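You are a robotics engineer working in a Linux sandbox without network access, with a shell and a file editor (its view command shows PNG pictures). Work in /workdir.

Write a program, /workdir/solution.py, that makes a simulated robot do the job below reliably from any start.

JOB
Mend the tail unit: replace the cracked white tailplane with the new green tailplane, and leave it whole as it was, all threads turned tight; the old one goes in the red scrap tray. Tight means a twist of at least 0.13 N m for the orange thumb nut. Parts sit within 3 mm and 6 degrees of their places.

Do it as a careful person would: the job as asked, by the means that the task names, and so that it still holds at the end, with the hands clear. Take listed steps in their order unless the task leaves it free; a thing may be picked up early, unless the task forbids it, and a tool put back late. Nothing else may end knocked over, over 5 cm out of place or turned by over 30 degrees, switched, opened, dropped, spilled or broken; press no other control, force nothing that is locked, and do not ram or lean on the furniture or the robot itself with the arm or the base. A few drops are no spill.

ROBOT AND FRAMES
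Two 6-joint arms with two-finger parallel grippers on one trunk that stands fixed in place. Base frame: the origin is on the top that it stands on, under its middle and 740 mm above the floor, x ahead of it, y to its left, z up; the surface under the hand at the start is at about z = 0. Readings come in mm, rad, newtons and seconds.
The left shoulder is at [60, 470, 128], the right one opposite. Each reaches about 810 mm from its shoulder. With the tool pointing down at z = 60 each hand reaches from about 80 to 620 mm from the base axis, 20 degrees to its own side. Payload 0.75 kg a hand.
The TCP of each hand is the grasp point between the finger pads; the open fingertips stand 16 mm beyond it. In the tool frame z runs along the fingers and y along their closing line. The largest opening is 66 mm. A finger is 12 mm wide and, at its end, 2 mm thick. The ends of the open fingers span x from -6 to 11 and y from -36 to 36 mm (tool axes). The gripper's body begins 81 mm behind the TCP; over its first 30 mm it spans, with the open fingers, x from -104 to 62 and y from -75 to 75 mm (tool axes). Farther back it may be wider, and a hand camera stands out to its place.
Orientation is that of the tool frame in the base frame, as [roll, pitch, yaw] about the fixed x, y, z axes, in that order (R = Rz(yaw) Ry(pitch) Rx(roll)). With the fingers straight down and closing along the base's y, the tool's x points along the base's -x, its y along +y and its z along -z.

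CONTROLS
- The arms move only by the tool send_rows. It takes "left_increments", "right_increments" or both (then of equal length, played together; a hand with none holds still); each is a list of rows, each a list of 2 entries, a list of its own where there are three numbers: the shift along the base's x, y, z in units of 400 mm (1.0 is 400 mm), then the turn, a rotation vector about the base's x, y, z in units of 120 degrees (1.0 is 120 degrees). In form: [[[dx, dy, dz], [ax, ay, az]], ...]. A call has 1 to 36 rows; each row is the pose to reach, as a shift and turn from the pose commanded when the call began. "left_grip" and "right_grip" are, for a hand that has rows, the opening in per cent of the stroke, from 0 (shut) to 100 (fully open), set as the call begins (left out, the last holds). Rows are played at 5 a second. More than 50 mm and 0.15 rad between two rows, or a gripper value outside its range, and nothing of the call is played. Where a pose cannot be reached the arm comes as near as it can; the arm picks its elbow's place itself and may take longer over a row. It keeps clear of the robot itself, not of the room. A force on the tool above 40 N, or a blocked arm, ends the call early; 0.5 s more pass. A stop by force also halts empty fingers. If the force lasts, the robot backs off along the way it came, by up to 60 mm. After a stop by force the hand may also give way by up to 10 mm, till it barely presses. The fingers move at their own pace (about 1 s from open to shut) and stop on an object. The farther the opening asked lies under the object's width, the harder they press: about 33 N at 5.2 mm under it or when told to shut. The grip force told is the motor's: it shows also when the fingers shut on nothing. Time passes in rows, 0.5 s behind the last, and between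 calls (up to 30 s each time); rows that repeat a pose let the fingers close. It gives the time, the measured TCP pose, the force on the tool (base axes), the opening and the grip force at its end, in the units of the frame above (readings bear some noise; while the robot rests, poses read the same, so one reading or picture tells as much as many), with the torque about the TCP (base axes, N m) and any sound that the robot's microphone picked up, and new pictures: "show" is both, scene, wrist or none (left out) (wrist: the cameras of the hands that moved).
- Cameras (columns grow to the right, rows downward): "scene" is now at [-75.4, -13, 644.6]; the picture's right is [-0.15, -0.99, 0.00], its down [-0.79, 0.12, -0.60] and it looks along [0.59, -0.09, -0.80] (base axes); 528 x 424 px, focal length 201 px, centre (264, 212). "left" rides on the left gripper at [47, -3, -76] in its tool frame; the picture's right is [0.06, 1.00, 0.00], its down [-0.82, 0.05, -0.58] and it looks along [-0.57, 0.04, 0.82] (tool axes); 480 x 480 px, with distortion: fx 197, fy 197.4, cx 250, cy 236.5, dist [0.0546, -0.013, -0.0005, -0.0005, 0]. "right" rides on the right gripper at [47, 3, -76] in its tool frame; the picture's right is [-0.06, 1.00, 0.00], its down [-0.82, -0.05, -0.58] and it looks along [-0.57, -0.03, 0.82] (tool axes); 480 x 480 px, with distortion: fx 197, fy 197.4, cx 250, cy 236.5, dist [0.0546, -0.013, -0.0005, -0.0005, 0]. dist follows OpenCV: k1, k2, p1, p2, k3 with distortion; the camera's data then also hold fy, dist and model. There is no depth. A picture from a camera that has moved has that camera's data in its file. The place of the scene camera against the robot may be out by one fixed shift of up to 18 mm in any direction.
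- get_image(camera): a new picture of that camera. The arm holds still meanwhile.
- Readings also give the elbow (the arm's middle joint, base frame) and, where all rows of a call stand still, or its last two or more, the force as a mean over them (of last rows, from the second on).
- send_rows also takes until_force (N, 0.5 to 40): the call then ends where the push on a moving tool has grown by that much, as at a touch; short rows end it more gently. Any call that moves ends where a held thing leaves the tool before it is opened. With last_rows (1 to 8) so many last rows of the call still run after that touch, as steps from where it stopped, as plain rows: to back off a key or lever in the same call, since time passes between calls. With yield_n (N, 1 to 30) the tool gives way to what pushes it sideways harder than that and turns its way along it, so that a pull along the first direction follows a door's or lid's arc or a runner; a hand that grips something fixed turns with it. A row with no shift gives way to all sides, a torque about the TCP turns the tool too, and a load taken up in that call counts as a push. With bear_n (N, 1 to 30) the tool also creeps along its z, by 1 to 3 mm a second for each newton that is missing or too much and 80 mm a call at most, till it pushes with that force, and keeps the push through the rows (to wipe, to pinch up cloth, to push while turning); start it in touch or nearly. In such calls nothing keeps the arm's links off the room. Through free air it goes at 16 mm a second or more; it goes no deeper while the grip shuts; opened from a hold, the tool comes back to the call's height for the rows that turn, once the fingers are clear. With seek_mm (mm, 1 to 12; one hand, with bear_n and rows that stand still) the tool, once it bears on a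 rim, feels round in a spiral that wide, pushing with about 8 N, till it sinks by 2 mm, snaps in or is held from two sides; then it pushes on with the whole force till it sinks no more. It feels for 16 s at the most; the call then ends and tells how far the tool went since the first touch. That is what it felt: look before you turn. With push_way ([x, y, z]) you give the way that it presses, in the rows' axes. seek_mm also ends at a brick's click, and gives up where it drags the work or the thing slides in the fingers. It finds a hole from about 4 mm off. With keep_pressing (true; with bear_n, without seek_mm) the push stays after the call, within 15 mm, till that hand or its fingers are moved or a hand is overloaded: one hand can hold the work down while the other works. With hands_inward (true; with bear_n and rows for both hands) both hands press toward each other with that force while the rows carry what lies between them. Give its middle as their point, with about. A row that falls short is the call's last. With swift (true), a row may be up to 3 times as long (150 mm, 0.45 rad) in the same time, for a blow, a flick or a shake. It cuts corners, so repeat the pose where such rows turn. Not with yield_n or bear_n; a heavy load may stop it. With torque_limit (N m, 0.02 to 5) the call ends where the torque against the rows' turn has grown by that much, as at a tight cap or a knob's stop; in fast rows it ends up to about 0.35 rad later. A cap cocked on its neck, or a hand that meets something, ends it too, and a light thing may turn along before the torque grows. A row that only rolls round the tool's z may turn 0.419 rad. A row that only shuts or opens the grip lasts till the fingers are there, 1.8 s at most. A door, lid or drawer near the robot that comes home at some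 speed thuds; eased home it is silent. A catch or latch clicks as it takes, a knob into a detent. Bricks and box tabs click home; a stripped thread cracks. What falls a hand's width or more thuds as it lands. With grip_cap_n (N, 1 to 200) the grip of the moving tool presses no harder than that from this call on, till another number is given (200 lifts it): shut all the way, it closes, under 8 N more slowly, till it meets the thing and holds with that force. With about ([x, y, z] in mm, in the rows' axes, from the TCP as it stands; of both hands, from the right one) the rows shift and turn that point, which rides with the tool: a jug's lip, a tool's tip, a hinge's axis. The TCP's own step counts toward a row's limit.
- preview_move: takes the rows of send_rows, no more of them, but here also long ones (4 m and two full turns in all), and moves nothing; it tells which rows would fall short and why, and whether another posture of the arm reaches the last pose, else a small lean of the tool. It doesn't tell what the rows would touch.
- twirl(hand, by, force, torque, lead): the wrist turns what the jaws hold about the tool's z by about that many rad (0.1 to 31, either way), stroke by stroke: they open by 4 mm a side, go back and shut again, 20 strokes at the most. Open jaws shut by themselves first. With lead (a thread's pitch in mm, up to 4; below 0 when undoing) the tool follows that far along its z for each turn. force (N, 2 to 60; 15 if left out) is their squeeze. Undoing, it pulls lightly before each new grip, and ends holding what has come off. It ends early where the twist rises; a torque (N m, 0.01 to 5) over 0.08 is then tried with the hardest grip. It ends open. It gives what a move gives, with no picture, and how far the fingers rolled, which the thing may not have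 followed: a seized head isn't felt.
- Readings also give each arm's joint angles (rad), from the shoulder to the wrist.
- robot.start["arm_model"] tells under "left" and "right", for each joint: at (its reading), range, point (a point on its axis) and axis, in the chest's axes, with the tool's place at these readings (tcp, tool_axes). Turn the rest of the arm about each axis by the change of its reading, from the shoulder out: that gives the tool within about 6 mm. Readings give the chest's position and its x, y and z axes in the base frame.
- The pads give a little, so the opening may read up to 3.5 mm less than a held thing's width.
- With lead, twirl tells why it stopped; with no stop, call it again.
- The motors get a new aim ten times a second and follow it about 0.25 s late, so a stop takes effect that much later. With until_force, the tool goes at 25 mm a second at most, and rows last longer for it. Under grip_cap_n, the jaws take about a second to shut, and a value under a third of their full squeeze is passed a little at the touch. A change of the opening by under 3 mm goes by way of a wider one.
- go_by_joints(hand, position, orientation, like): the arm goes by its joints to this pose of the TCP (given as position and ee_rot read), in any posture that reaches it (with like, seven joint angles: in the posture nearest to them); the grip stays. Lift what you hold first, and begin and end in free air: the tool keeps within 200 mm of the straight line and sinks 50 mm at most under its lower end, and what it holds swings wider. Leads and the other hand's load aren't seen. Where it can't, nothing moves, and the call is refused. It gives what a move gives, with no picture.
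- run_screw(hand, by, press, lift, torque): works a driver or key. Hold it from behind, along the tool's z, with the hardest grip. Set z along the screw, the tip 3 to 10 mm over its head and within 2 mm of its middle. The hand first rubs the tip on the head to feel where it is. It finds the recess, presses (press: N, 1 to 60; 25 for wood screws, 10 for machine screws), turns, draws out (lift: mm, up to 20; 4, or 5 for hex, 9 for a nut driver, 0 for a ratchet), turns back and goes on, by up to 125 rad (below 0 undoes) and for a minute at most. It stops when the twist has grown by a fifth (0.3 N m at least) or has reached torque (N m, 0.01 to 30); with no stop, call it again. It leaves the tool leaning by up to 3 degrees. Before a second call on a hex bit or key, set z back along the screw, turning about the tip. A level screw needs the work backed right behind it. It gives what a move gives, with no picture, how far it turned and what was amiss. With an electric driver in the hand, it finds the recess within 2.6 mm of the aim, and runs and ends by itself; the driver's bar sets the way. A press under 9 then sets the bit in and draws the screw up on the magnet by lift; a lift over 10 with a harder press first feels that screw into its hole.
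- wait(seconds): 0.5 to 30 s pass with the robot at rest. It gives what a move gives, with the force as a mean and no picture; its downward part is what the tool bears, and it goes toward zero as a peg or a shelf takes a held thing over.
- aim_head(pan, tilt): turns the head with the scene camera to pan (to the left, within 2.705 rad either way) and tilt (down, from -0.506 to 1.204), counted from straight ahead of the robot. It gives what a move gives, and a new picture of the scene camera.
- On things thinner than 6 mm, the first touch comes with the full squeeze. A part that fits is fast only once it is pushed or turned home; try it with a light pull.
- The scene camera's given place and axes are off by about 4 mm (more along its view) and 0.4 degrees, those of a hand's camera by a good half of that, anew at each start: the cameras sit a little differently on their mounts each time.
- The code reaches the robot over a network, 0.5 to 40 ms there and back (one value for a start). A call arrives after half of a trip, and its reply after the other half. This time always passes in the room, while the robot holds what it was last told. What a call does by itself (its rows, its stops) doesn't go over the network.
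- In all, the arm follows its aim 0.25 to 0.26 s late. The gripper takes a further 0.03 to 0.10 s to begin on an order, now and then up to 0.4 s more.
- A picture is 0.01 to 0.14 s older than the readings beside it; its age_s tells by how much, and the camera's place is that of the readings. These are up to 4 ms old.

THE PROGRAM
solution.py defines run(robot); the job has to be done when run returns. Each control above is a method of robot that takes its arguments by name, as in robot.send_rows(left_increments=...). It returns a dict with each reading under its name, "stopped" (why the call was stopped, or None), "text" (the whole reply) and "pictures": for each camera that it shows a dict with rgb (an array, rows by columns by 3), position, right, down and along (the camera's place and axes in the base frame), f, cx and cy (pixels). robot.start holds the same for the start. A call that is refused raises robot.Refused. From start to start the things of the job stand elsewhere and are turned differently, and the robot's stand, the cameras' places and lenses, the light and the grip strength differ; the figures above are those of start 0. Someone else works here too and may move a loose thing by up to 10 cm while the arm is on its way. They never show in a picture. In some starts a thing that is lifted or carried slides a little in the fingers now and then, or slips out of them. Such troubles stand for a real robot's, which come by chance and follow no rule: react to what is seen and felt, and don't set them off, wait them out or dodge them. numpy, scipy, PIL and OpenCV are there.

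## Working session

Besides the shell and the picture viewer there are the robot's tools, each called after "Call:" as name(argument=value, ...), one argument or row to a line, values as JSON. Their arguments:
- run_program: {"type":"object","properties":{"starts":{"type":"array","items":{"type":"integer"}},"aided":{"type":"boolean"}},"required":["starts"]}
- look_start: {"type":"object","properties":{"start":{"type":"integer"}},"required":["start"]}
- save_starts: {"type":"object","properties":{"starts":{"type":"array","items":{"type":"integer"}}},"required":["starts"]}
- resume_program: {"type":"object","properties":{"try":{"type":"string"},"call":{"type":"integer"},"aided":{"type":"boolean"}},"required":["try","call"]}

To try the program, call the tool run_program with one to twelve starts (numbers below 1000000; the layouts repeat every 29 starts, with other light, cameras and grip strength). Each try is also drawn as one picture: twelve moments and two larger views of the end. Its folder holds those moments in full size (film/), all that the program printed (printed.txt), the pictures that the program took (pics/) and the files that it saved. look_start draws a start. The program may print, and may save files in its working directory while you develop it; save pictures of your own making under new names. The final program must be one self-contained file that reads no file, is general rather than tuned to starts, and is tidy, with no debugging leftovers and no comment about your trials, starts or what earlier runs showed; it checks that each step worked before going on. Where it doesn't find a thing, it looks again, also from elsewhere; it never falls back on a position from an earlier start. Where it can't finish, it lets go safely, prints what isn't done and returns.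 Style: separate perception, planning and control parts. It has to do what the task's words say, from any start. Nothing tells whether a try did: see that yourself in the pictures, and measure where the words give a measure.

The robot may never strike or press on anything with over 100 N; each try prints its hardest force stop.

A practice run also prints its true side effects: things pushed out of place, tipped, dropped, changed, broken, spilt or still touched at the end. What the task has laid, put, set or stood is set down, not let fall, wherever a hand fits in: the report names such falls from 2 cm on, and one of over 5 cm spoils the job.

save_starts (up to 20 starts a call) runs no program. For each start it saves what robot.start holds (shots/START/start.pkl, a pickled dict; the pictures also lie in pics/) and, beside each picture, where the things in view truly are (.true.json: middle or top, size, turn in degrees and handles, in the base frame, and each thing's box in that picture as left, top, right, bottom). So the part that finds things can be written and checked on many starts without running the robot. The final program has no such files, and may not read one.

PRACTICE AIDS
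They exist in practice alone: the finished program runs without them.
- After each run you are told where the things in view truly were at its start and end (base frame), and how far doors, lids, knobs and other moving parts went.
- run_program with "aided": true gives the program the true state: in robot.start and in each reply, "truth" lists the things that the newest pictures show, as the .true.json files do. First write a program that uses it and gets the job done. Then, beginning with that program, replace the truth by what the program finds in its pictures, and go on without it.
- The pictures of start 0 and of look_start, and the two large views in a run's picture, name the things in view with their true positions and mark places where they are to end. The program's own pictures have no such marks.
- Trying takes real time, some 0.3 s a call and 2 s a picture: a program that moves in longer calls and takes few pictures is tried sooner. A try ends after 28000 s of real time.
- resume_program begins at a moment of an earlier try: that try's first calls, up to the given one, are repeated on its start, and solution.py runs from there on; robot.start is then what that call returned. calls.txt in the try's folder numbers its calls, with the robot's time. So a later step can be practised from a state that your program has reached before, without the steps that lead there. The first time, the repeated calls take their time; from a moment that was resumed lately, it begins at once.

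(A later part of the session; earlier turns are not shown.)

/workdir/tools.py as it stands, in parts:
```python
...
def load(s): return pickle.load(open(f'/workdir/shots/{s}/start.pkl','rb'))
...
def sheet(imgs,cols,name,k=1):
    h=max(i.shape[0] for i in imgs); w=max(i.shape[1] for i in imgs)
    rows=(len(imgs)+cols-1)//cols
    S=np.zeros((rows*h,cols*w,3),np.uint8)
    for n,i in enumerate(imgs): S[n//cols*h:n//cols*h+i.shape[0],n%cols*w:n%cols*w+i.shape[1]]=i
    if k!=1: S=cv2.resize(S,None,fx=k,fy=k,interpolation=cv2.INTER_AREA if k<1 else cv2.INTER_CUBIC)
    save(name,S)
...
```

```bash
cd /workdir && ls && cat mk.sh && cat src/a_geom.py && cat src/b_view.py
```

```text
__pycache__
core.py
exp0.py
exp1.py
exp2.py
explib.py
kin.py
mk.sh
pics
runs
shots
solution.py
src
start0
t1.py
t10.py
t2.py
t3.py
t4.py
t5.py
t6.py
t7.py
t8.py
t9.py
tmp
tools.py
vis.py
#!/bin/bash
cd /workdir; cat src/[a-z]_*.py src/dbg.py "$@" > solution.py; python3 -m py_compile solution.py; cat src/[a-z]_*.py > core.py
import math

import cv2
import numpy as np
from scipy import ndimage as ndi
from scipy.optimize import least_squares
from scipy.spatial import cKDTree
from scipy.spatial.transform import Rotation

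# ----------------------------------------------------------------------------
# Geometry helpers (millimetres and radians; poses are 4 x 4 matrices)
# ----------------------------------------------------------------------------


def turn(vector):
    return Rotation.from_rotvec(vector).as_matrix()


def turn_of(matrix):
    return Rotation.from_matrix(matrix).as_rotvec()


def pose(rotation=None, position=(0, 0, 0)):
    result = np.eye(4)
    if rotation is not None:
        result[:3, :3] = rotation
    result[:3, 3] = position
    return result


def flat(position, yaw=0.0):
    return pose(turn([0, 0, yaw]), position)


def downward(position, yaw=0.0, pitch=0.0):
    """A tool pose with the fingers down; at yaw 0 they close along y."""
    return pose(turn([0, 0, yaw]) @ turn([0, pitch, 0]) @ np.diag([-1.0, 1.0, -1.0]), position)


def inverse(frame):
    return pose(frame[:3, :3].T, -frame[:3, :3].T @ frame[:3, 3])


def carry(frame, points):
    return np.asarray(points, float) @ frame[:3, :3].T + frame[:3, 3]


def offset(goal, start):
    """The shift and the turn vector that lead from start to goal."""
    return np.r_[goal[:3, 3] - start[:3, 3], turn_of(goal[:3, :3] @ start[:3, :3].T)]


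def displaced(frame, step):
    return pose(turn(step[3:]) @ frame[:3, :3], frame[:3, 3] + step[:3])


def shifted(frame, shift):
    return pose(frame[:3, :3], frame[:3, 3] + shift)


def raised(frame, height):
    return shifted(frame, [0, 0, height])


def yaw_of(frame):
    return math.atan2(-frame[0, 1], frame[1, 1])


def wrapped(angle):
    return (angle + math.pi) % (2 * math.pi) - math.pi


def length(vector):
    return float(np.linalg.norm(vector))


def unit(vectors):
    return vectors / np.maximum(np.linalg.norm(vectors, axis=-1, keepdims=True), 1e-9)


def orthonormal(matrix):
    left, _, right = np.linalg.svd(matrix)
    return left @ right


# ----------------------------------------------------------------------------
# Perception: cameras
# ----------------------------------------------------------------------------

BOARD_TOP = 9.0
BOARD_HALF = np.array([140.0, 400.0])
GRID = 50.0
CAMERA_MOUNT = {
    "right": pose(turn(np.radians([-26.90, -28.55, 90.21])), [47.0, 2.6, -76.3]),
    "left": pose(turn(np.radians([-28.10, -26.45, 83.63])), [47.0, -2.6, -76.3]),
}
# Straight edges of a finger in the tool frame; y counts from the pad's face.
FINGER_EDGES = np.array([[[-1.6, 0.14, 16.0], [-23.4, 6.2, -45.0]],
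                         [[9.0, 0.35, 15.8], [-1.0, 0.21, 15.5]],
                         [[17.52, 20.74, -30.0], [8.01, 2.36, 15.5]]])


def sample(image, points):
    """Bilinear look-up at pixel positions of any leading shape."""
    points = np.asarray(points, float)
    where = [points[..., 1].ravel(), points[..., 0].ravel()]
    layers = [image] if image.ndim == 2 else np.moveaxis(image, 2, 0)
    values = np.stack([ndi.map_coordinates(layer, where, order=1, mode="nearest") for layer in layers], -1)
    return values.reshape(points.shape[:-1] + image.shape[2:])


class View:
    """One picture with its lens, and the camera's pose in the frame in use."""

    def __init__(self, picture):
        self.image = np.asarray(picture["rgb"], np.float32)
        self.focal = np.array([picture["f"], picture.get("fy", picture["f"])], float)
        self.centre = np.array([picture["cx"], picture["cy"]], float) - 0.5
        self.dist = np.array(picture.get("dist", np.zeros(5)), float)
        axes = np.column_stack([picture["right"], picture["down"], picture["along"]])
        self.pose = pose(orthonormal(axes), picture["position"])

    def rays(self, pixels):
        """Directions in the camera's own axes."""
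        lens = np.array([[self.focal[0], 0, self.centre[0]], [0, self.focal[1], self.centre[1]], [0, 0, 1]])
        pixels = np.asarray(pixels, float).reshape(-1, 1, 2)
        plain = cv2.undistortPointsIter(pixels, lens, self.dist, None, None, (3, 20, 1e-6)).reshape(-1, 2)
        return np.column_stack([plain, np.ones(len(plain))])

    def project(self, points, camera=None):
        local = carry(inverse(self.pose if camera is None else camera), points)
        depth = np.maximum(local[..., 2], 1e-3)
        x, y = local[..., 0] / depth, local[..., 1] / depth
        k1, k2, p1, p2, k3 = self.dist
        r2 = np.minimum(x * x + y * y, 4.0)
        gain = 1 + r2 * (k1 + r2 * (k2 + r2 * k3))
        bent = np.stack([x * gain + 2 * p1 * x * y + p2 * (r2 + 2 * x * x),
                         y * gain + p1 * (r2 + 2 * y * y) + 2 * p2 * x * y], -1)
        return bent * self.focal + self.centre

    def on_plane(self, pixels, height):
        """Where the pixels' rays meet the level plane at this height."""
        ways = self.rays(pixels) @ self.pose[:3, :3].T
        eye = self.pose[:3, 3]
        return eye + ways * ((height - eye[2]) / np.minimum(ways[:, 2], -1e-3))[:, None]

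    def shows(self, pixels, margin=3):
        size = np.array(self.image.shape[1::-1])
        return ((pixels >= margin) & (pixels < size - margin)).all(-1)

    def outline(self, points, ways, camera=None):
        """Pixels of edge points, and the picture's normals to their directions."""
        pixels = self.project(points, camera)
        along = unit(self.project(points + 0.1 * ways, camera) - pixels)
        return pixels, np.stack([-along[..., 1], along[..., 0]], -1)


def find_steps(layer, pixels, normals, reach):
    """Along each normal: the place where the layer rises most steeply, and that slope."""
    steps = np.arange(-reach, reach + 0.01, 0.5)
    line = pixels[:, None] + steps[None, :, None] * normals[:, None]
    beside = (normals[:, ::-1] * [-1, 1])[:, None]
    profile = sum(sample(layer, line + k * beside) for k in (-0.7, 0, 0.7)) / 3
    slope = 2 * ndi.gaussian_filter1d(profile, 1.5, axis=1, order=1, mode="nearest")
    peak = np.clip(slope.argmax(1), 1, len(steps) - 2)
    before, top, after = (slope[np.arange(len(pixels)), peak + k] for k in (-1, 0, 1))
    fraction = np.clip(0.5 * (before - after) / np.minimum(before - 2 * top + after, -1e-6), -1, 1)
    inside = (peak > 1) & (peak < len(steps) - 2)
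    return pixels + (steps[peak] + 0.5 * fraction)[:, None] * normals, top * inside


def finger_outline(opening):
    points, ways = [], []
    for side in (-1, 1):
        for edge, shares in zip(FINGER_EDGES, (np.linspace(0.05, 0.8, 20), np.linspace(0.2, 0.8, 6),
                                               np.linspace(0.2, 0.95, 16))):
            first, last = (edge + [0, opening / 2, 0]) * [1, side, 1]
            points += [first + share * (last - first) for share in shares]
            ways += [side * unit(last - first)] * len(shares)
    return np.array(points), np.array(ways)


def measure_mount(view, side, opening):
    """The hand camera's pose in the tool frame, from the open fingers' outline; None if unclear."""
    nominal = CAMERA_MOUNT[side]
    light = 16 * np.sqrt(view.image.max(2) + 1)
    soft = ndi.gaussian_filter(light, 1.5)
    points, ways = finger_outline(opening)
    across, deep = np.arange(-7.5, 7.6, 1.5), np.arange(-12, 12.1, 1.5)
    trials = np.stack(np.meshgrid(across, across, deep), -1).reshape(-1, 3) @ nominal[:3, :3].T
    pixels, normals = view.outline(points - trials[:, None], ways, nominal)
    inner = sample(soft, pixels - 3 * normals)
    score = np.clip(sample(soft, pixels + 3 * normals) - inner, -10, 40) - np.maximum(inner - 140, 0)
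    step = np.r_[trials[score.sum(1).argmax()], 0, 0, 0]
    for reach in (7, 4, 3):
        pixels, normals = view.outline(points, ways, displaced(nominal, step))
        found, slope = find_steps(light, pixels, normals, reach)
        clear = (slope > 5) & view.shows(pixels, 8)

        def misfit(trial):
            pixels, normals = view.outline(points, ways, displaced(nominal, trial))
            return np.r_[((found - pixels) * normals).sum(1) * clear, 200 * trial[3:]]

        fit = least_squares(misfit, step, loss="cauchy", f_scale=reach / 8, x_scale="jac", max_nfev=15)
        step = fit.x
    agreeing = clear & (np.abs(fit.fun[:len(points)]) < 0.6)
    return displaced(nominal, step) if agreeing.mean() > 0.65 else None


def grid_ridges(view):
    """Points on the thin light lines of the board, with their normals in the picture."""
    grey = view.image @ np.float32([0.3, 0.6, 0.1])
    gx, gy, xx, xy, yy = (ndi.gaussian_filter(grey, 1.1, order=order)
                          for order in ((0, 1), (1, 0), (0, 2), (1, 1), (2, 0)))
    spread = np.hypot(xx - yy, 2 * xy)
    sharp, blunt = (spread - xx - yy) / 2, (spread + xx + yy) / 2
    weight = np.maximum(sharp, 0)
    angle = 0.5 * np.arctan2(ndi.gaussian_filter(-2 * xy * weight, 1.5),
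                             ndi.gaussian_filter((yy - xx) * weight, 1.5))
    nx, ny = np.cos(angle), np.sin(angle)
    bend = -(xx * nx * nx + 2 * xy * nx * ny + yy * ny * ny)
    crest = (gx * nx + gy * ny) / np.maximum(bend, 1e-6)
    ridge = ((bend > np.maximum(0.8, 0.016 * ndi.gaussian_filter(grey, 3))) & (np.abs(blunt) < 0.5 * sharp)
             & (np.abs(crest) * np.maximum(np.abs(nx), np.abs(ny)) <= 0.55))
    rows, columns = np.nonzero(ridge)
    normals = np.column_stack([nx[ridge], ny[ridge]])
    points = np.column_stack([columns, rows]) + crest[ridge][:, None] * normals
    soft = cv2.GaussianBlur(view.image, (0, 0), 1.0)
    one, middle, other = (sample(soft, points + k * normals) for k in (-3.5, 0, 3.5))
    ground = (one + other) / 2
    keep = (view.shows(points, 4) & (np.abs(one - other).max(1) < 0.12 * ground.mean(1) + 3)
            & (ground[:, 2] > 0.8 * ground[:, 0]) & (ground[:, 2] > 0.7 * ground[:, 1])
            & (ground.mean(1) > 18) & ((middle - np.maximum(one, other))[:, 1] > 1.5))
    points, normals = points[keep], normals[keep]
    if len(points) < 20:
        return points[:0], normals[:0]
    pairs = cKDTree(points).query_pairs(14.0, output_type="ndarray")
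    own, mate = np.r_[pairs[:, 0], pairs[:, 1]], np.r_[pairs[:, 1], pairs[:, 0]]
    dx, dy = (points[mate] - points[own]).T
    for width in (1.6, 0.9):
        in_line = ((np.abs(dx * normals[own, 0] + dy * normals[own, 1]) < width)
                   & (np.abs((normals[own] * normals[mate]).sum(1)) > 0.9))
        count = np.bincount(own[in_line], minlength=len(points)) + 1
        mx, my, sxx, sxy, syy = (np.bincount(own[in_line], values[in_line], len(points)) / count
                                 for values in (dx, dy, dx * dx, dx * dy, dy * dy))
        sxx, sxy, syy = sxx - mx * mx, sxy - mx * my, syy - my * my
        angle = 0.5 * np.arctan2(2 * sxy, sxx - syy)
        normals = np.column_stack([-np.sin(angle), np.cos(angle)])
    keep = (count >= 7) & (sxx + syy > 8)
    return points[keep], normals[keep]


class GridFit:
    """Finds the camera's pose over the board from its grid; the expected pose settles the cell."""

    def __init__(self, view):
        self.expected = view.pose
        self.focal = view.focal.mean()
        points, normals = grid_ridges(view)
        if len(points):
            near = (np.abs(view.on_plane(points, BOARD_TOP)[:, :2]) < BOARD_HALF + 90).all(1)
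            points, normals = points[near], normals[near]
        self.count = len(points)
        if self.count:
            self.rays = view.rays(points)
            self.ahead = view.rays(points + normals[:, ::-1] * [-1, 1])

    def families(self, rotation):
        """For each point the board axis (0 or 1) along which its line runs."""
        here, ahead = self.rays @ rotation.T, self.ahead @ rotation.T
        way = np.abs(ahead[:, :2] / ahead[:, 2:] - here[:, :2] / here[:, 2:])
        return (way[:, 1] > way[:, 0]).astype(int)

    def rotation_from_directions(self):
        rotation = self.expected[:3, :3]
        planes = unit(np.cross(self.rays, self.ahead))
        for scale in (0.15, 0.1, 0.06, 0.04, 0.03, 0.02, 0.02):
            ways, normals = np.eye(3)[self.families(rotation)], planes @ rotation.T
            error, slope = (normals * ways).sum(1), np.cross(normals, ways)
            weighted = slope.T / (1 + (error / scale) ** 2) ** 2
            rotation = turn(-np.linalg.solve(weighted @ slope + 0.01 * np.eye(3), weighted @ error)) @ rotation
        return rotation

    def position_from_spacing(self, rotation):
        across = 1 - self.families(rotation)
        ways = self.rays @ rotation.T
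        slopes = ways[:, :2] / -ways[:, 2:]
        heights = self.expected[2, 3] - BOARD_TOP + np.arange(-24, 24.1)
        waves = np.exp(2j * np.pi * np.outer(heights, slopes[np.arange(self.count), across]) / GRID)
        waves /= 1 + (slopes ** 2).sum(1)
        sums = np.stack([waves[:, across == axis].sum(1) for axis in (0, 1)], 1)
        best = np.abs(sums).sum(1).argmax()
        return np.r_[-np.angle(sums[best]) * GRID / (2 * np.pi), heights[best] + BOARD_TOP]

    def refine(self, rotation, eye):
        """Returns the pose, the share of the points that agree, and the position's spread."""
        family = self.families(rotation)
        ways, index = np.eye(3)[family], (np.arange(self.count), 1 - family)
        for scale in (4, 3, 2, 1.2, 0.8, 0.5, 0.5, 0.5):
            eye[:2] -= GRID * np.round((eye[:2] - self.expected[:2, 3]) / GRID)
            rays = self.rays @ rotation.T
            line = eye + rays * ((BOARD_TOP - eye[2]) / np.minimum(rays[:, 2], -1e-3))[:, None]
            line[index] = GRID * np.round(line[index] / GRID)
            planes = np.cross(line - eye, ways)
            gain = self.focal / np.linalg.norm((planes @ rotation)[:, :2], axis=1)
            error = (planes * rays).sum(1) * gain
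            slope = np.column_stack([np.cross(rays, ways), np.cross(rays, planes)]) * gain[:, None]
            usable = (np.abs(line[:, :2]) < BOARD_HALF).all(1) & (np.abs(line[index]) < BOARD_HALF[1] - 1.5 * GRID)
            weighted = slope.T * usable / (1 + (error / scale) ** 2) ** 2
            normal = weighted @ slope + np.diag([1e-4] * 3 + [1.0] * 3)
            step = -np.linalg.solve(normal, weighted @ error)
            eye, rotation = eye + step[:3], turn(step[3:]) @ rotation
        share = (usable & (np.abs(error) < 0.7)).sum() / max(usable.sum(), 0.5 * self.count)
        return pose(rotation, eye), share, 0.5 * math.sqrt(np.trace(np.linalg.inv(normal)[:3, :3]))

    def solve(self):
        """The camera's pose, or None where the grid is not seen well enough."""
        if self.count < 120:
            return None
        aimed = self.rotation_from_directions()
        nudges = [np.zeros(3)] + [sign * 0.05 * axis for axis in np.eye(3)[:2] for sign in (1, -1)]
        for rotation in [self.expected[:3, :3]] + [turn(nudge) @ aimed for nudge in nudges]:
            found, share, spread = self.refine(rotation, self.position_from_spacing(rotation))
            step = offset(found, self.expected)
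            if share > 0.85 and spread < 1.5 and abs(step[2]) < 25 and length(step[3:]) < 0.25:
                self.share, self.spread = share, spread
                return found
        return None
```

```bash
cd /workdir && cat src/e_arm.py && cat src/dbg.py && cat exp0.py && cat exp1.py && cat exp2.py && cat tools.py
```

```text
# ----------------------------------------------------------------------------
# Control: one arm
# ----------------------------------------------------------------------------

MOVING_JOINTS = [0, 1, 3, 4, 5, 6]
SHOULDER = 1
SCALE = [1.0]
STROKE = 66.0


def joint_play(angles):
    """Half the dead band of each joint; the shoulder's grows with the reach."""
    lean = angles[SHOULDER]
    k = SCALE[0]
    return np.array([2.3 * k, 14.5 + 8 * lean + 12 * lean ** 2, 6.5 * k, 1.5 * k, 3.0 * k, 2.5 * k]) / 1000


class Chain:
    """The arm's kinematics in the base frame."""

    def __init__(self, start, side):
        model = start["arm_model"][side]
        chest = pose(orthonormal(np.array(start["chest axes"]).T), start["chest position"])
        self.home = np.array(model["at"])[MOVING_JOINTS]
        self.limits = np.array(model["range"])[MOVING_JOINTS]
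        self.axes = unit(np.array(model["axis"])[MOVING_JOINTS]) @ chest[:3, :3].T
        self.points = carry(chest, np.array(model["point"])[MOVING_JOINTS])
        self.tool = chest @ pose(orthonormal(np.array(model["tool_axes"]).T), model["tcp"])

    def forward(self, angles):
        """The tool's pose and its Jacobian."""
        frame, axes, points = np.eye(4), [], []
        for axis, point, rotation in zip(self.axes, self.points, turn(self.axes * (angles - self.home)[:, None])):
            axes.append(frame[:3, :3] @ axis)
            points.append(carry(frame, point))
            frame = frame @ pose(rotation, point - rotation @ point)
        frame, axes = frame @ self.tool, np.array(axes)
        return frame, np.vstack([np.cross(axes, frame[:3, 3] - np.array(points)).T, axes.T])

    def solve(self, goal, angles, still_shoulder=False):
        """Joint angles for a pose. With the shoulder kept still, the tool leans a little instead."""
        angles = np.array(angles, float)
        weights = np.array([1, 1, 0.15, 25, 25, 25]) if still_shoulder else np.ones(6)
        for _ in range(25):
            frame, jacobian = self.forward(angles)
            if still_shoulder:
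                jacobian[:, SHOULDER] = 0
            step = np.linalg.lstsq(jacobian * weights[:, None], offset(goal, frame) * weights, rcond=None)[0]
            angles += step / max(1.0, np.abs(step).max() / 0.4)
            if np.abs(step).max() < 1e-4:
                break
        return angles


class Arm:
    """Moves one hand in the board's frame.

    The joints stick, so each is commanded ahead of its goal by its play; `lead` is how far
    the command now lies ahead of each joint. `error` is what the hand's camera last showed
    to lie between the true pose and the one that is read.
    """

    def __init__(self, robot, side):
        self.robot, self.side = robot, side
        self.chain = Chain(robot.start, side)
        self.mount = CAMERA_MOUNT[side]
        self.board = np.eye(4)
        self.error = np.zeros(6)
        self.lead = np.zeros(6)
        self.take(robot.start)

    def take(self, reply):
        """Notes the readings of a reply."""
        self.reply = reply
        self.reading = pose(Rotation.from_euler("xyz", reply[self.side + "_ee_rot"]).as_matrix(),
                            reply[self.side + "_position"])
        self.angles = self.chain.solve(self.reading, np.array(reply[self.side + "_joint angles"])[MOVING_JOINTS])
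        self.opening = reply[self.side + "_grip_width"]
        self.force = np.array(reply[self.side + "_force"])

    @property
    def pose(self):
        return displaced(inverse(self.board) @ self.reading, self.error)

    def angles_at(self, goal, near=None, still_shoulder=False):
        return self.chain.solve(self.board @ displaced(goal, -self.error), self.angles if near is None else near,
                                still_shoulder)

    def play(self, commands, free=True, opening=None, **options):
        """Sends joint commands as rows. In free air a joint never lags by more than its play."""
        commanded = self.angles + self.lead
        origin = self.chain.forward(commanded)[0]
        steps = [offset(self.chain.forward(command)[0], origin) for command in commands]
        options[self.side + "_increments"] = [[(step[:3] / 400).tolist(), (step[3:] / math.radians(120)).tolist()]
                                              for step in steps]
        if opening is not None:
            options[self.side + "_grip"] = float(np.clip(100 * opening / STROKE, 0, 100))
        before = self.angles
        self.take(self.robot.send_rows(**options))
        self.lead = commands[-1] - self.angles
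        if free:
            moved, play = self.angles - before, joint_play(self.angles)
            pushed = (np.abs(moved) > 0.008) & (moved * (commands[-1] - commanded) > 0)
            self.lead = np.where(pushed, np.sign(moved) * play, np.clip(self.lead, -play, play))
        return self.reply

    def path(self, goal, stride, still_shoulder=False):
        """Joint commands that take the tool along the straight line to the goal."""
        start = self.pose
        whole = offset(goal, start)
        count = max(1, math.ceil(max(length(whole[:3]) / stride, length(whole[3:]) / 0.09)))
        angles, lead, commands = self.angles, self.lead, []
        for number in range(1, count + 1):
            following = self.angles_at(displaced(start, whole * number / count), angles, still_shoulder)
            change = following - angles
            lead = np.where(np.abs(change) > 0.001 / count, np.sign(change) * joint_play(following), lead)
            if still_shoulder:
                lead[SHOULDER] = 0.0
            commands.append(following + lead)
            angles = following
        return commands

    def move(self, goal, stride=20.0, rest=2, still_shoulder=False, **options):
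        commands = self.path(goal, stride, still_shoulder)
        while len(commands) > 30:
            self.play(commands[:30])
            commands = self.path(goal, stride)
        return self.play(commands + commands[-1:] * rest, **options)

    def miss(self, goal):
        return offset(goal, self.pose)

    def settle(self, goal, within=0.5, height=1.5, tries=5):
        """Repeats small moves until the tool stands at the goal."""
        for _ in range(tries):
            miss = self.miss(goal)
            if length(miss[:2]) < within and abs(miss[2]) < height and length(miss[3:]) < 0.015:
                return True
            self.move(goal)
        return False

    def grip(self, opening, rows=6, **options):
        return self.play([self.angles + self.lead] * rows, free=False, opening=opening, **options)

    def look(self):
        """A picture from where the hand rests. The grid in it renews the hand's true pose."""
        self.play([self.angles + self.lead], free=False, show="wrist")
        view = View(self.reply["pictures"][self.side])
        view.pose = self.pose @ self.mount
        found = GridFit(view).solve()
        view.located = found is not None
        if view.located:
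            view.pose = found
            self.error = offset(found @ inverse(self.mount), inverse(self.board) @ self.reading)
        return view


import pickle, traceback, time
np.set_printoptions(precision=2, suppress=True, linewidth=200)
LOG = []; NOTES = []
def note(*a):
    NOTES.append('[%d] ' % len(LOG) + ' '.join(str(x) for x in a))
class Spy:
    def __init__(self, robot):
        self._r = robot; self.start = robot.start; self.Refused = robot.Refused
        LOG.append(('start', {}, robot.start))
    def __getattr__(self, name):
        f = getattr(self._r, name)
        def g(**kw):
            r = f(**kw)
            if name != 'preview_move': LOG.append((name, kw, r))
            return r
        return g
def dump():
    pickle.dump(LOG, open('log.pkl', 'wb')); open('notes.txt', 'w').write('\n'.join(NOTES) + '\n')
def truth(r, name):
    return [t for t in (r.get('truth') or []) if name in t['name']]
def show(arm, tag, goal=None):
    p = arm.pose
    m = arm.miss(goal) if goal is not None else np.zeros(6)
    note(tag, arm.side[0], 'at', p[:3, 3], 'tilt', np.degrees(p[:2, 2]), 'yaw %.1f' % math.degrees(yaw_of(p)), 'miss', m[:3], np.degrees(m[3:]), 'F', arm.force, 'Mz', arm.reply[arm.side + '_wrist_torque'][2], 'w', arm.opening, arm.reply['stopped'], 't', arm.reply['clock'])
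def extra(r):
    return ' | '.join(l for l in r['text'].split('\n') if not any(l.startswith(k) for k in ('left_', 'right_', 'chest', 'head', 'clock', 'truth')))
def run(robot):
    try:
        experiment(Spy(robot))
    except Exception:
        note(traceback.format_exc()); print(traceback.format_exc()[-600:])
    finally:
        dump()
def setup(robot):
    arms = {s: Arm(robot, s) for s in ('left', 'right')}
    b = truth(robot.start, 'board')[0]['centre']
    for s, a in arms.items():
        a.board = flat([b[0], b[1], 0])
        m = measure_mount(View(robot.start['pictures'][s]), s, a.opening)
        note('mount', s, None if m is None else offset(m, CAMERA_MOUNT[s])[:3])
        if m is not None: a.mount = m
    return arms['left'], arms['right']
def setup(robot):
    arms = {s: Arm(robot, s) for s in ('left', 'right')}
    b = truth(robot.start, 'board')[0]['centre']
    for s, a in arms.items():
        a.board = flat([b[0], b[1], 0])
        m = measure_mount(View(robot.start['pictures'][s]), s, a.opening)
        note('mount', s, None if m is None else offset(m, CAMERA_MOUNT[s])[:3])
        if m is not None: a.mount = m
    return arms['left'], arms['right']
def experiment(robot):
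    L, R = setup(robot)
    L.move(downward([0, 290, 230])); R.take(L.reply)
    for z, w in ((170, 66), (130, 66), (104, 32)):
        g = downward([-20, -26, z])
        R.move(g, opening=w); show(R, 'mv', g)
        v = R.look(); show(R, 'look %s' % v.located, g)
        for i in range(3):
            R.move(g); show(R, ' it', g)
        v = R.look(); show(R, 'look %s' % v.located, g)
    R.grip(0, grip_cap_n=15); show(R, 'grip', g); R.look(); show(R, 'look', g)
    for i in range(8):
        r = robot.twirl(hand='right', by=-6.28, force=20, lead=-1.0); R.take(r); show(R, 'twirl', g); note(extra(r))
        R.look(); show(R, 'look', g); note([t['centre'] for t in truth(R.reply, 'nut')])
        if 'holding' in r['text'] or 'come off' in r['text']: break
    R.move(raised(R.pose, 30)); R.look(); show(R, 'look', g); note([t['centre'] for t in truth(R.reply, 'nut')])
def experiment(robot):
    L, R = setup(robot)
    rng = np.random.default_rng(1); out = []
    L.move(downward([0, 290, 230])); R.take(L.reply)
    for A, g in ((R, downward([-20, 26, 150])), (L, downward([-20, 0, 150], -math.pi / 2))):
        A.take(LOG[-1][2])
        A.move(raised(g, 40)); A.look(); A.move(g); show(A, 'coarse', g); A.move(g); show(A, 'coarse', g)
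        for k in (0.0, 0.5, 1.0):
            SCALE[0] = k; E = []
            for i in range(10):
                t = shifted(g, rng.normal(size=3) * 1.5); e = []
                for it in range(4):
                    A.move(t, still_shoulder=True); m = A.miss(t); e.append([length(m[:2]), abs(m[2]), math.degrees(length(m[3:]))])
                E.append(e)
            E = np.array(E); note(A.side, k, 'rms xy', np.sqrt((E[:, :, 0] ** 2).mean(0)), 'best', E[:, :, 0].min(1), 'z', E[:, :, 1].mean(0), 'tilt', E[:, :, 2].mean(0))
        for i in range(3):
            for h in (25, 0):
                A.move(raised(g, h), stride=6, still_shoulder=True); show(A, 'vert still', raised(g, h))
        for i in range(3):
            for h in (25, 0):
                A.move(raised(g, h), stride=6); show(A, 'vert', raised(g, h))
        A.move(raised(A.pose, 60)); A.move(downward([-20, -250 if A is R else 250, 220]))
import cv2, numpy as np, pickle, json
def load(s): return pickle.load(open(f'/workdir/shots/{s}/start.pkl','rb'))
def up(img, k, box=None):
    if box is not None:
        img=img[box[1]:box[3],box[0]:box[2]]
    return cv2.resize(img,None,fx=k,fy=k,interpolation=cv2.INTER_CUBIC)
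def save(name,rgb): cv2.imwrite(name, cv2.cvtColor(np.ascontiguousarray(rgb),cv2.COLOR_RGB2BGR))
def rd(name): return cv2.cvtColor(cv2.imread(name),cv2.COLOR_BGR2RGB)
def sheet(imgs,cols,name,k=1):
    h=max(i.shape[0] for i in imgs); w=max(i.shape[1] for i in imgs)
    rows=(len(imgs)+cols-1)//cols
    S=np.zeros((rows*h,cols*w,3),np.uint8)
    for n,i in enumerate(imgs): S[n//cols*h:n//cols*h+i.shape[0],n%cols*w:n%cols*w+i.shape[1]]=i
    if k!=1: S=cv2.resize(S,None,fx=k,fy=k,interpolation=cv2.INTER_AREA if k<1 else cv2.INTER_CUBIC)
    save(name,S)
def plot(series,name,W=1400,Hh=170,labels=None):
    ims=[]
    for k,ss in enumerate(series):
        im=np.full((Hh,W,3),255,np.uint8)
        ss=[np.asarray(s,float) for s in ss]
        lo=min(np.nanmin(s) for s in ss); hi=max(np.nanmax(s) for s in ss)+1e-9
        for s,c in zip(ss,[(255,0,0),(0,0,255),(0,150,0),(0,0,0)]):
            pts=np.column_stack([60+np.arange(len(s))*(W-70)/max(1,len(s)-1),Hh-8-(s-lo)/(hi-lo)*(Hh-16)]).astype(int)
            cv2.polylines(im,[pts],False,c,1,cv2.LINE_AA)
            for p in pts: cv2.circle(im,tuple(int(x) for x in p),2,c,-1)
        cv2.putText(im,'%.4g'%hi,(0,14),0,0.45,(0,0,0)); cv2.putText(im,'%.4g'%lo,(0,Hh-6),0,0.45,(0,0,0))
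        if labels: cv2.putText(im,labels[k],(0,Hh//2),0,0.5,(0,0,0))
        im[-1]=0; ims.append(im)
    sheet(ims,1,name)
```

View /workdir/start0/pics/000_scene.png

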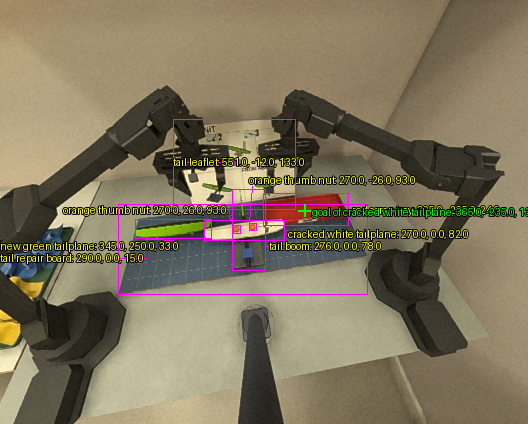

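```bash
cd /workdir && cat runs/008_start3/notes.txt | head -60; ls runs; python3 -c "
import pickle
L=pickle.load(open('runs/004_start0/log.pkl','rb'))
for i,(t,r) in enumerate(L):
    print(i,t,list((r.get('pictures') or {}).keys()), r.get('right_position'), r.get('left_position'))
"; cat shots/0/pics/000_scene.true.json | head -c 3000
```

```text
[1] mount left [ 3.84 -2.03 -7.05]
[1] mount right [-1.39  0.69 -0.39]
[5] coarse r at [-20.49  25.01 154.48] tilt [0.14 0.12] yaw -0.0 miss [ 0.49  0.99 -4.48] [-0.12  0.14  0.04] F [5.  7.9 1.7] Mz -0.05 w 66.0 None t 8.1
[6] coarse r at [-20.69  24.41 147.08] tilt [-0.03 -0.22] yaw 0.2 miss [0.69 1.59 2.92] [ 0.22 -0.04 -0.18] F [0.9 1.3 2.4] Mz 0.0 w 66.0 None t 9.3
[46] right 0.0 rms xy [1.97 1.02 1.28 1.03] best [0.22 0.55 0.68 0.32 0.09 0.52 1.07 0.19 0.95 0.55] z [0.93 1.18 1.35 0.88] tilt [0.42 0.57 0.65 0.57]
[86] right 0.5 rms xy [1.14 1.14 1.05 0.98] best [0.48 0.16 0.64 0.43 0.65 0.4  0.76 0.72 0.23 0.6 ] z [1.08 1.14 0.92 0.67] tilt [0.45 0.42 0.51 0.45]
[126] right 1.0 rms xy [0.76 0.68 0.76 0.56] best [0.16 0.27 0.26 0.14 0.33 0.28 0.31 0.54 0.45 0.4 ] z [1.54 0.91 1.59 1.1 ] tilt [0.37 0.36 0.37 0.38]
[127] vert still r at [-20.09  26.11 175.68] tilt [0.03 0.11] yaw -0.2 miss [ 0.09 -0.11 -0.68] [-0.11  0.03  0.22] F [-3.7 -7.  -3.7] Mz 0.03 w 66.0 None t 145.4
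[128] vert still r at [-18.99  26.31 151.88] tilt [ 0.03 -0.23] yaw -0.2 miss [-1.01 -0.31 -1.88] [0.23 0.03 0.16] F [1.2 3.5 2.6] Mz -0.01 w 66.0 None t 147.3
[129] vert still r at [-20.19  25.41 175.58] tilt [-0.09 -0.1 ] yaw 0.2 miss [ 0.19  0.59 -0.58] [ 0.1  -0.09 -0.18] F [-3.6 -7.2 -3.7] Mz -0.03 w 66.0 None t 149.1
[130] vert still r at [-19.69  26.31 147.28] tilt [-0.15 -0.33] yaw 0.2 miss [-0.31 -0.31  2.72] [ 0.33 -0.15 -0.18] F [2.4 3.5 1.9] Mz 0.0 w 66.0 None t 151.0
[131] vert still r at [-20.09  26.81 177.28] tilt [-0.03  0.12] yaw -0.1 miss [ 0.09 -0.81 -2.28] [-0.12 -0.03  0.1 ] F [-3.3 -6.8 -3.3] Mz 0.0 w 66.0 None t 152.9
[132] vert still r at [-19.39  25.91 146.98] tilt [-0.15 -0.69] yaw -0.2 miss [-0.61  0.09  3.02] [ 0.69 -0.15  0.16] F [1.2 4.  1.6] Mz 0.02 w 66.0 None t 154.8
[133] vert r at [-20.79  25.81 175.38] tilt [-0.14 -0.29] yaw -0.2 miss [ 0.79  0.19 -0.38] [ 0.29 -0.14  0.16] F [2.  3.4 0.5] Mz -0.01 w 66.0 None t 156.8
[134] vert r at [-19.59  25.81 143.98] tilt [-0.49 -0.5 ] yaw 0.2 miss [-0.41  0.19  6.02] [ 0.5  -0.49 -0.23] F [4.3 8.  1.7] Mz -0.01 w 66.0 None t 158.7
[135] vert r at [-19.49  26.51 171.58] tilt [0.08 0.  ] yaw -0.0 miss [-0.51 -0.51  3.42] [-0.    0.08  0.05] F [-2.5 -4.4 -0.9] Mz 0.01 w 66.0 None t 160.8
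[136] vert r at [-20.69  25.91 154.18] tilt [-0.15  0.  ] yaw -0.0 miss [ 0.69  0.09 -4.18] [-0.   -0.15  0.05] F [3.8 8.5 2.5] Mz 0.01 w 66.0 None t 162.6
[137] vert r at [-20.29  25.91 169.78] tilt [-0.26 -0.4 ] yaw -0.0 miss [0.29 0.09 5.22] [ 0.4  -0.26  0.05] F [-5.4 -8.5 -3.8] Mz 0.02 w 66.0 None t 164.3
[138] vert r at [-19.89  26.11 155.58] tilt [0.37 0.41] yaw 0.1 miss [-0.11 -0.11 -5.58] [-0.41  0.37 -0.08] F [4.9 8.6 2.2] Mz -0.03 w 66.0 None t 166.0
[143] coarse l at [-28.66  17.85 138.84] tilt [-0.74  0.42] yaw -89.6 miss [  8.66 -17.85  11.16] [-0.43 -0.74 -0.36] F [-1.7  5.4 -0.9] Mz 0.02 w 66.0 None t 177.3
[144] coarse l at [-26.66  15.05 140.24] tilt [-0.02  0.25] yaw -90.7 miss [  6.66 -15.05   9.76] [-0.25 -0.02  0.67] F [-0.2 -0.1  2.3] Mz 0.01 w 66.0 None t 178.7
[184] left 0.0 rms xy [1.47 0.66 0.93 0.82] best [0.53 0.46 0.34 0.23 0.45 0.66 1.13 0.23 0.25 0.16] z [11.13  9.13 10.01 13.62] tilt [5.73 5.26 4.94 4.42]
[224] left 0.5 rms xy [1.49 1.21 0.77 0.84] best [0.3  0.99 0.55 0.62 0.44 0.33 0.18 0.65 0.31 0.48] z [11.18  9.75 14.6   7.23] tilt [4.4  5.24 3.98 4.97]
[264] left 1.0 rms xy [1.2  1.61 1.44 1.52] best [0.36 0.63 0.64 0.84 0.41 0.32 0.28 0.27 1.32 0.14] z [15.64 16.21 12.55 15.84] tilt [4.85 4.5  4.74 4.76]
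[265] vert still l at [-21.46   0.65 139.34] tilt [ 1.84 -3.48] yaw -90.2 miss [ 1.46 -0.65 35.66] [3.48 1.85 0.29] F [-0.5  0.3 -1.6] Mz 0.01 w 66.0 None t 317.8
[266] vert still l at [-20.56   0.55 155.14] tilt [ 2.59 -5.18] yaw -89.9 miss [ 0.56 -0.55 -5.14] [ 5.19  2.59 -0.01] F [-0.5  0.  -0.1] Mz -0.02 w 66.0 None t 319.1
[267] vert still l at [-19.66  -0.25 157.94] tilt [ 2.77 -5.75] yaw -89.7 miss [-0.34  0.25 17.06] [ 5.76  2.77 -0.15] F [-1.1  1.6  0.3] Mz -0.01 w 66.0 None t 320.9
[268] vert still l at [-20.16   0.95 155.14] tilt [ 2.46 -5.2 ] yaw -90.2 miss [ 0.16 -0.95 -5.14] [5.2  2.47 0.28] F [-0.5 -0.5  0.8] Mz 0.03 w 66.0 None t 322.2
[269] vert still l at [-19.06  -0.05 152.24] tilt [ 2.51 -5.2 ] yaw -90.2 miss [-0.94  0.05 22.76] [5.2  2.53 0.28] F [-0.1  0.3  1.4] Mz -0.01 w 66.0 None t 323.9
[270] vert still l at [-19.96   0.75 156.64] tilt [ 2.66 -5.35] yaw -89.7 miss [-0.04 -0.75 -6.64] [ 5.36  2.65 -0.13] F [ 0.3  0.5 -1.5] Mz -0.05 w 66.0 None t 325.2
[271] vert l at [-33.66  22.95 159.44] tilt [-0.09  0.42] yaw -90.1 miss [ 13.66 -22.95  15.56] [-0.42 -0.09  0.1 ] F [-1.5  2.2 -1.9] Mz 0.01 w 66.0 None t 327.0
[272] vert l at [-29.86  16.55 157.04] tilt [ 0.25 -0.78] yaw -89.9 miss [  9.86 -16.55  -7.04] [ 0.78  0.25 -0.14] F [-1.1  1.6  0.4] Mz 0.0 w 66.0 None t 328.2
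[273] vert l at [-35.46  31.05 143.04] tilt [-0.85  1.63] yaw -89.9 miss [ 15.46 -31.05  31.96] [-1.63 -0.85 -0.13] F [ 3.3 -7.5  2.3] Mz -0.03 w 66.0 None t 330.3
[274] vert l at [-33.06  26.35 124.44] tilt [-0.55  1.  ] yaw -90.0 miss [ 13.06 -26.35  25.56] [-1.   -0.55  0.04] F [ 5.  -9.9  1.6] Mz 0.01 w 66.0 None t 332.4
[275] vert l at [-30.36  19.55 171.24] tilt [ 0.54 -1.63] yaw -89.8 miss [ 10.36 -19.55   3.76] [ 1.64  0.54 -0.16] F [-0.8  2.5 -0.4] Mz 0.0 w 66.0 None t 334.0
[276] vert l at [-31.36  23.75 101.34] tilt [-1.09  2.61] yaw -90.6 miss [ 11.36 -23.75  48.66] [-2.6  -1.11  0.67] F [  5.9 -12.9  12.4] Mz -0.15 w 66.0 None t 336.2
002_start1
004_start0
005_start0
005_start3
005_start4
006_start0
007_start0
007_start3
008_start3
0 start ['scene', 'right', 'left'] [328.4, -133.1, 243.3] [276.3, 89.4, 287.0]
1 Laway ['left'] [328.4, -133.2, 243.4] [300.8, 280.4, 230.6]
2 R0 [] [300.9, -29.1, 201.8] [300.6, 280.6, 230.4]
3 R0b [] [299.4, -25.7, 200.0] [300.6, 280.7, 230.3]
4 R0c ['right'] [299.3, -25.8, 200.3] [300.5, 280.8, 230.3]
5 R1 [] [280.4, -24.3, 134.9] [300.4, 280.9, 230.2]
6 R1b [] [280.1, -25.1, 149.2] [300.3, 280.9, 230.2]
7 R1c ['right'] [279.6, -25.8, 150.6] [300.3, 281.0, 230.2]
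8 R2 [] [270.7, -28.5, 125.4] [300.2, 281.1, 230.2]
9 R2b [] [269.7, -28.2, 125.6] [300.2, 281.1, 230.2]
10 R2c ['right'] [269.6, -25.0, 129.5] [300.1, 281.2, 230.2]
11 R3 [] [269.6, -0.3, 144.0] [300.1, 281.3, 230.2]
12 R3b [] [270.1, 0.4, 135.4] [300.0, 281.3, 230.3]
13 R3c ['right'] [269.7, 0.7, 135.3] [300.0, 281.3, 230.3]
14 R4 [] [268.7, 0.5, 148.2] [299.8, 281.7, 230.7]
15 R4b [] [270.7, 0.7, 147.0] [299.8, 281.7, 230.7]
16 R4c ['right'] [272.0, 0.2, 146.6] [299.8, 281.7, 230.8]
17 up [] [270.9, -1.1, 180.7] [299.7, 281.8, 230.8]
18 R5 [] [200.2, -186.9, 153.9] [299.7, 281.9, 231.0]
19 R5b [] [199.7, -190.2, 150.6] [299.7, 281.9, 231.1]
20 R5c ['right'] [200.4, -190.3, 150.7] [299.6, 281.9, 231.1]
21 R6 [] [200.4, -191.7, 77.5] [299.6, 281.9, 231.2]
22 R6b [] [198.2, -191.2, 68.2] [299.8, 281.7, 231.3]
23 R6c ['right'] [198.6, -191.2, 68.4] [299.8, 281.8, 231.3]
24 up [] [199.0, -188.8, 170.2] [299.8, 281.8, 231.4]
25 R7 [] [363.4, -235.7, 159.8] [299.7, 281.8, 231.5]
26 R7b [] [366.8, -234.3, 152.6] [299.7, 281.8, 231.6]
27 R7c ['right'] [367.5, -235.3, 151.6] [299.7, 281.8, 231.7]
28 R8 [] [364.6, -234.4, 118.0] [299.7, 281.9, 231.8]
29 R8b [] [363.3, -235.3, 117.8] [299.2, 282.1, 231.8]
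30 R8c ['right'] [363.8, -236.4, 117.9] [299.2, 282.1, 231.8]
31 L0 [] [364.0, -236.2, 118.2] [342.8, 249.0, 157.2]
32 L0b ['left'] [364.2, -236.1, 118.3] [345.0, 251.1, 148.3]
33 L1 [] [364.3, -236.0, 118.4] [347.2, 249.9, 81.4]
34 L1b ['left'] [364.5, -235.7, 118.6] [344.8, 250.2, 78.8]
35 L2 [] [364.8, -235.4, 118.8] [343.9, 250.6, 77.5]
36 L2b ['left'] [364.8, -235.4, 118.8] [344.0, 250.8, 77.5]
37 L3 [] [364.9, -235.3, 118.9] [346.0, 249.0, 168.7]
38 L3b ['left'] [365.0, -235.3, 118.9] [345.3, 249.8, 180.6]
39 L4 [] [365.0, -235.2, 118.9] [271.4, 1.8, 189.6]
40 L4b ['left'] [365.0, -235.2, 118.7] [269.2, -0.6, 180.6]
41  ['scene'] None None
{"time_s": 0.0, "things": [{"name": "new green tailplane", "centre": [345.0, 250.0, 33.0], "size": [260.0, 52.0, 7.0], "yaw": -90.0, "tilt": 0, "foot_top_z": [29.0, 36.0], "box": [135, 219, 211, 238]}, {"name": "orange thumb nut", "centre": [270.0, 26.0, 93.0], "size": [21.0, 21.0, 14.0], "yaw": -90.0, "tilt": 0, "foot_top_z": [86.0, 100.0], "box": [233, 225, 240, 233]}, {"name": "orange thumb nut", "centre": [270.0, -26.0, 93.0], "size": [21.0, 21.0, 14.0], "yaw": -90.0, "tilt": 0, "foot_top_z": [86.0, 100.0], "box": [249, 223, 256, 230]}, {"name": "cracked white tailplane", "centre": [270.0, 0.0, 82.0], "size": [260.0, 52.0, 7.0], "yaw": -90.0, "tilt": 0, "foot_top_z": [79.0, 86.0], "box": [204, 220, 284, 240]}, {"name": "tail scrap", "top": [365.0, -235.0, 13.0], "size": [304.0, 99.0], "yaw": -90.0}, {"name": "red scrap tray", "centre": [365.0, -235.0, 24.0], "size": [310.0, 105.0, 30.0], "yaw": -90.0, "tilt": 0, "foot_top_z": [9.0, 39.0], "box": [263, 193, 348, 225]}, {"name": "tail boom", "centre": [276.0, 0.0, 78.0], "size": [100.0, 243.0, 138.0], "yaw": -90.0, "tilt": 0, "foot_top_z": [9.0, 147.0], "box": [232, 189, 265, 270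]}, {"name": "tail repair board", "centre": [290.0, 0.0, 15.0], "size": [800.0, 280.0, 29.0], "yaw": -90.0, "tilt": 0, "foot_top_z": [0.0, 29.0], "box": [118, 204, 367, 294]}, {"name": "tail leaflet", "centre": [551.0, -12.0, 133.0], "size": [420.0, 193.0, 265.0], "yaw": -88.0, "tilt": 0, "foot_top_z": [0.0, 265.0], "box": [173, 119, 295, 209]}]}
```

```bash
cd /workdir && python3 -c "
import pickle
from tools import *
L=pickle.load(open('runs/004_start0/log.pkl','rb'))
ims=[]
for i in (4,7,10,13,20,23,27,32,34):
    r=L[i][1]; p=list(r['pictures'].values())[0]
    ims.append(np.ascontiguousarray(p['rgb'][::-1,::-1]))
sheet(ims,3,'tmp/s.png')
"
```

```text
(no output)
```

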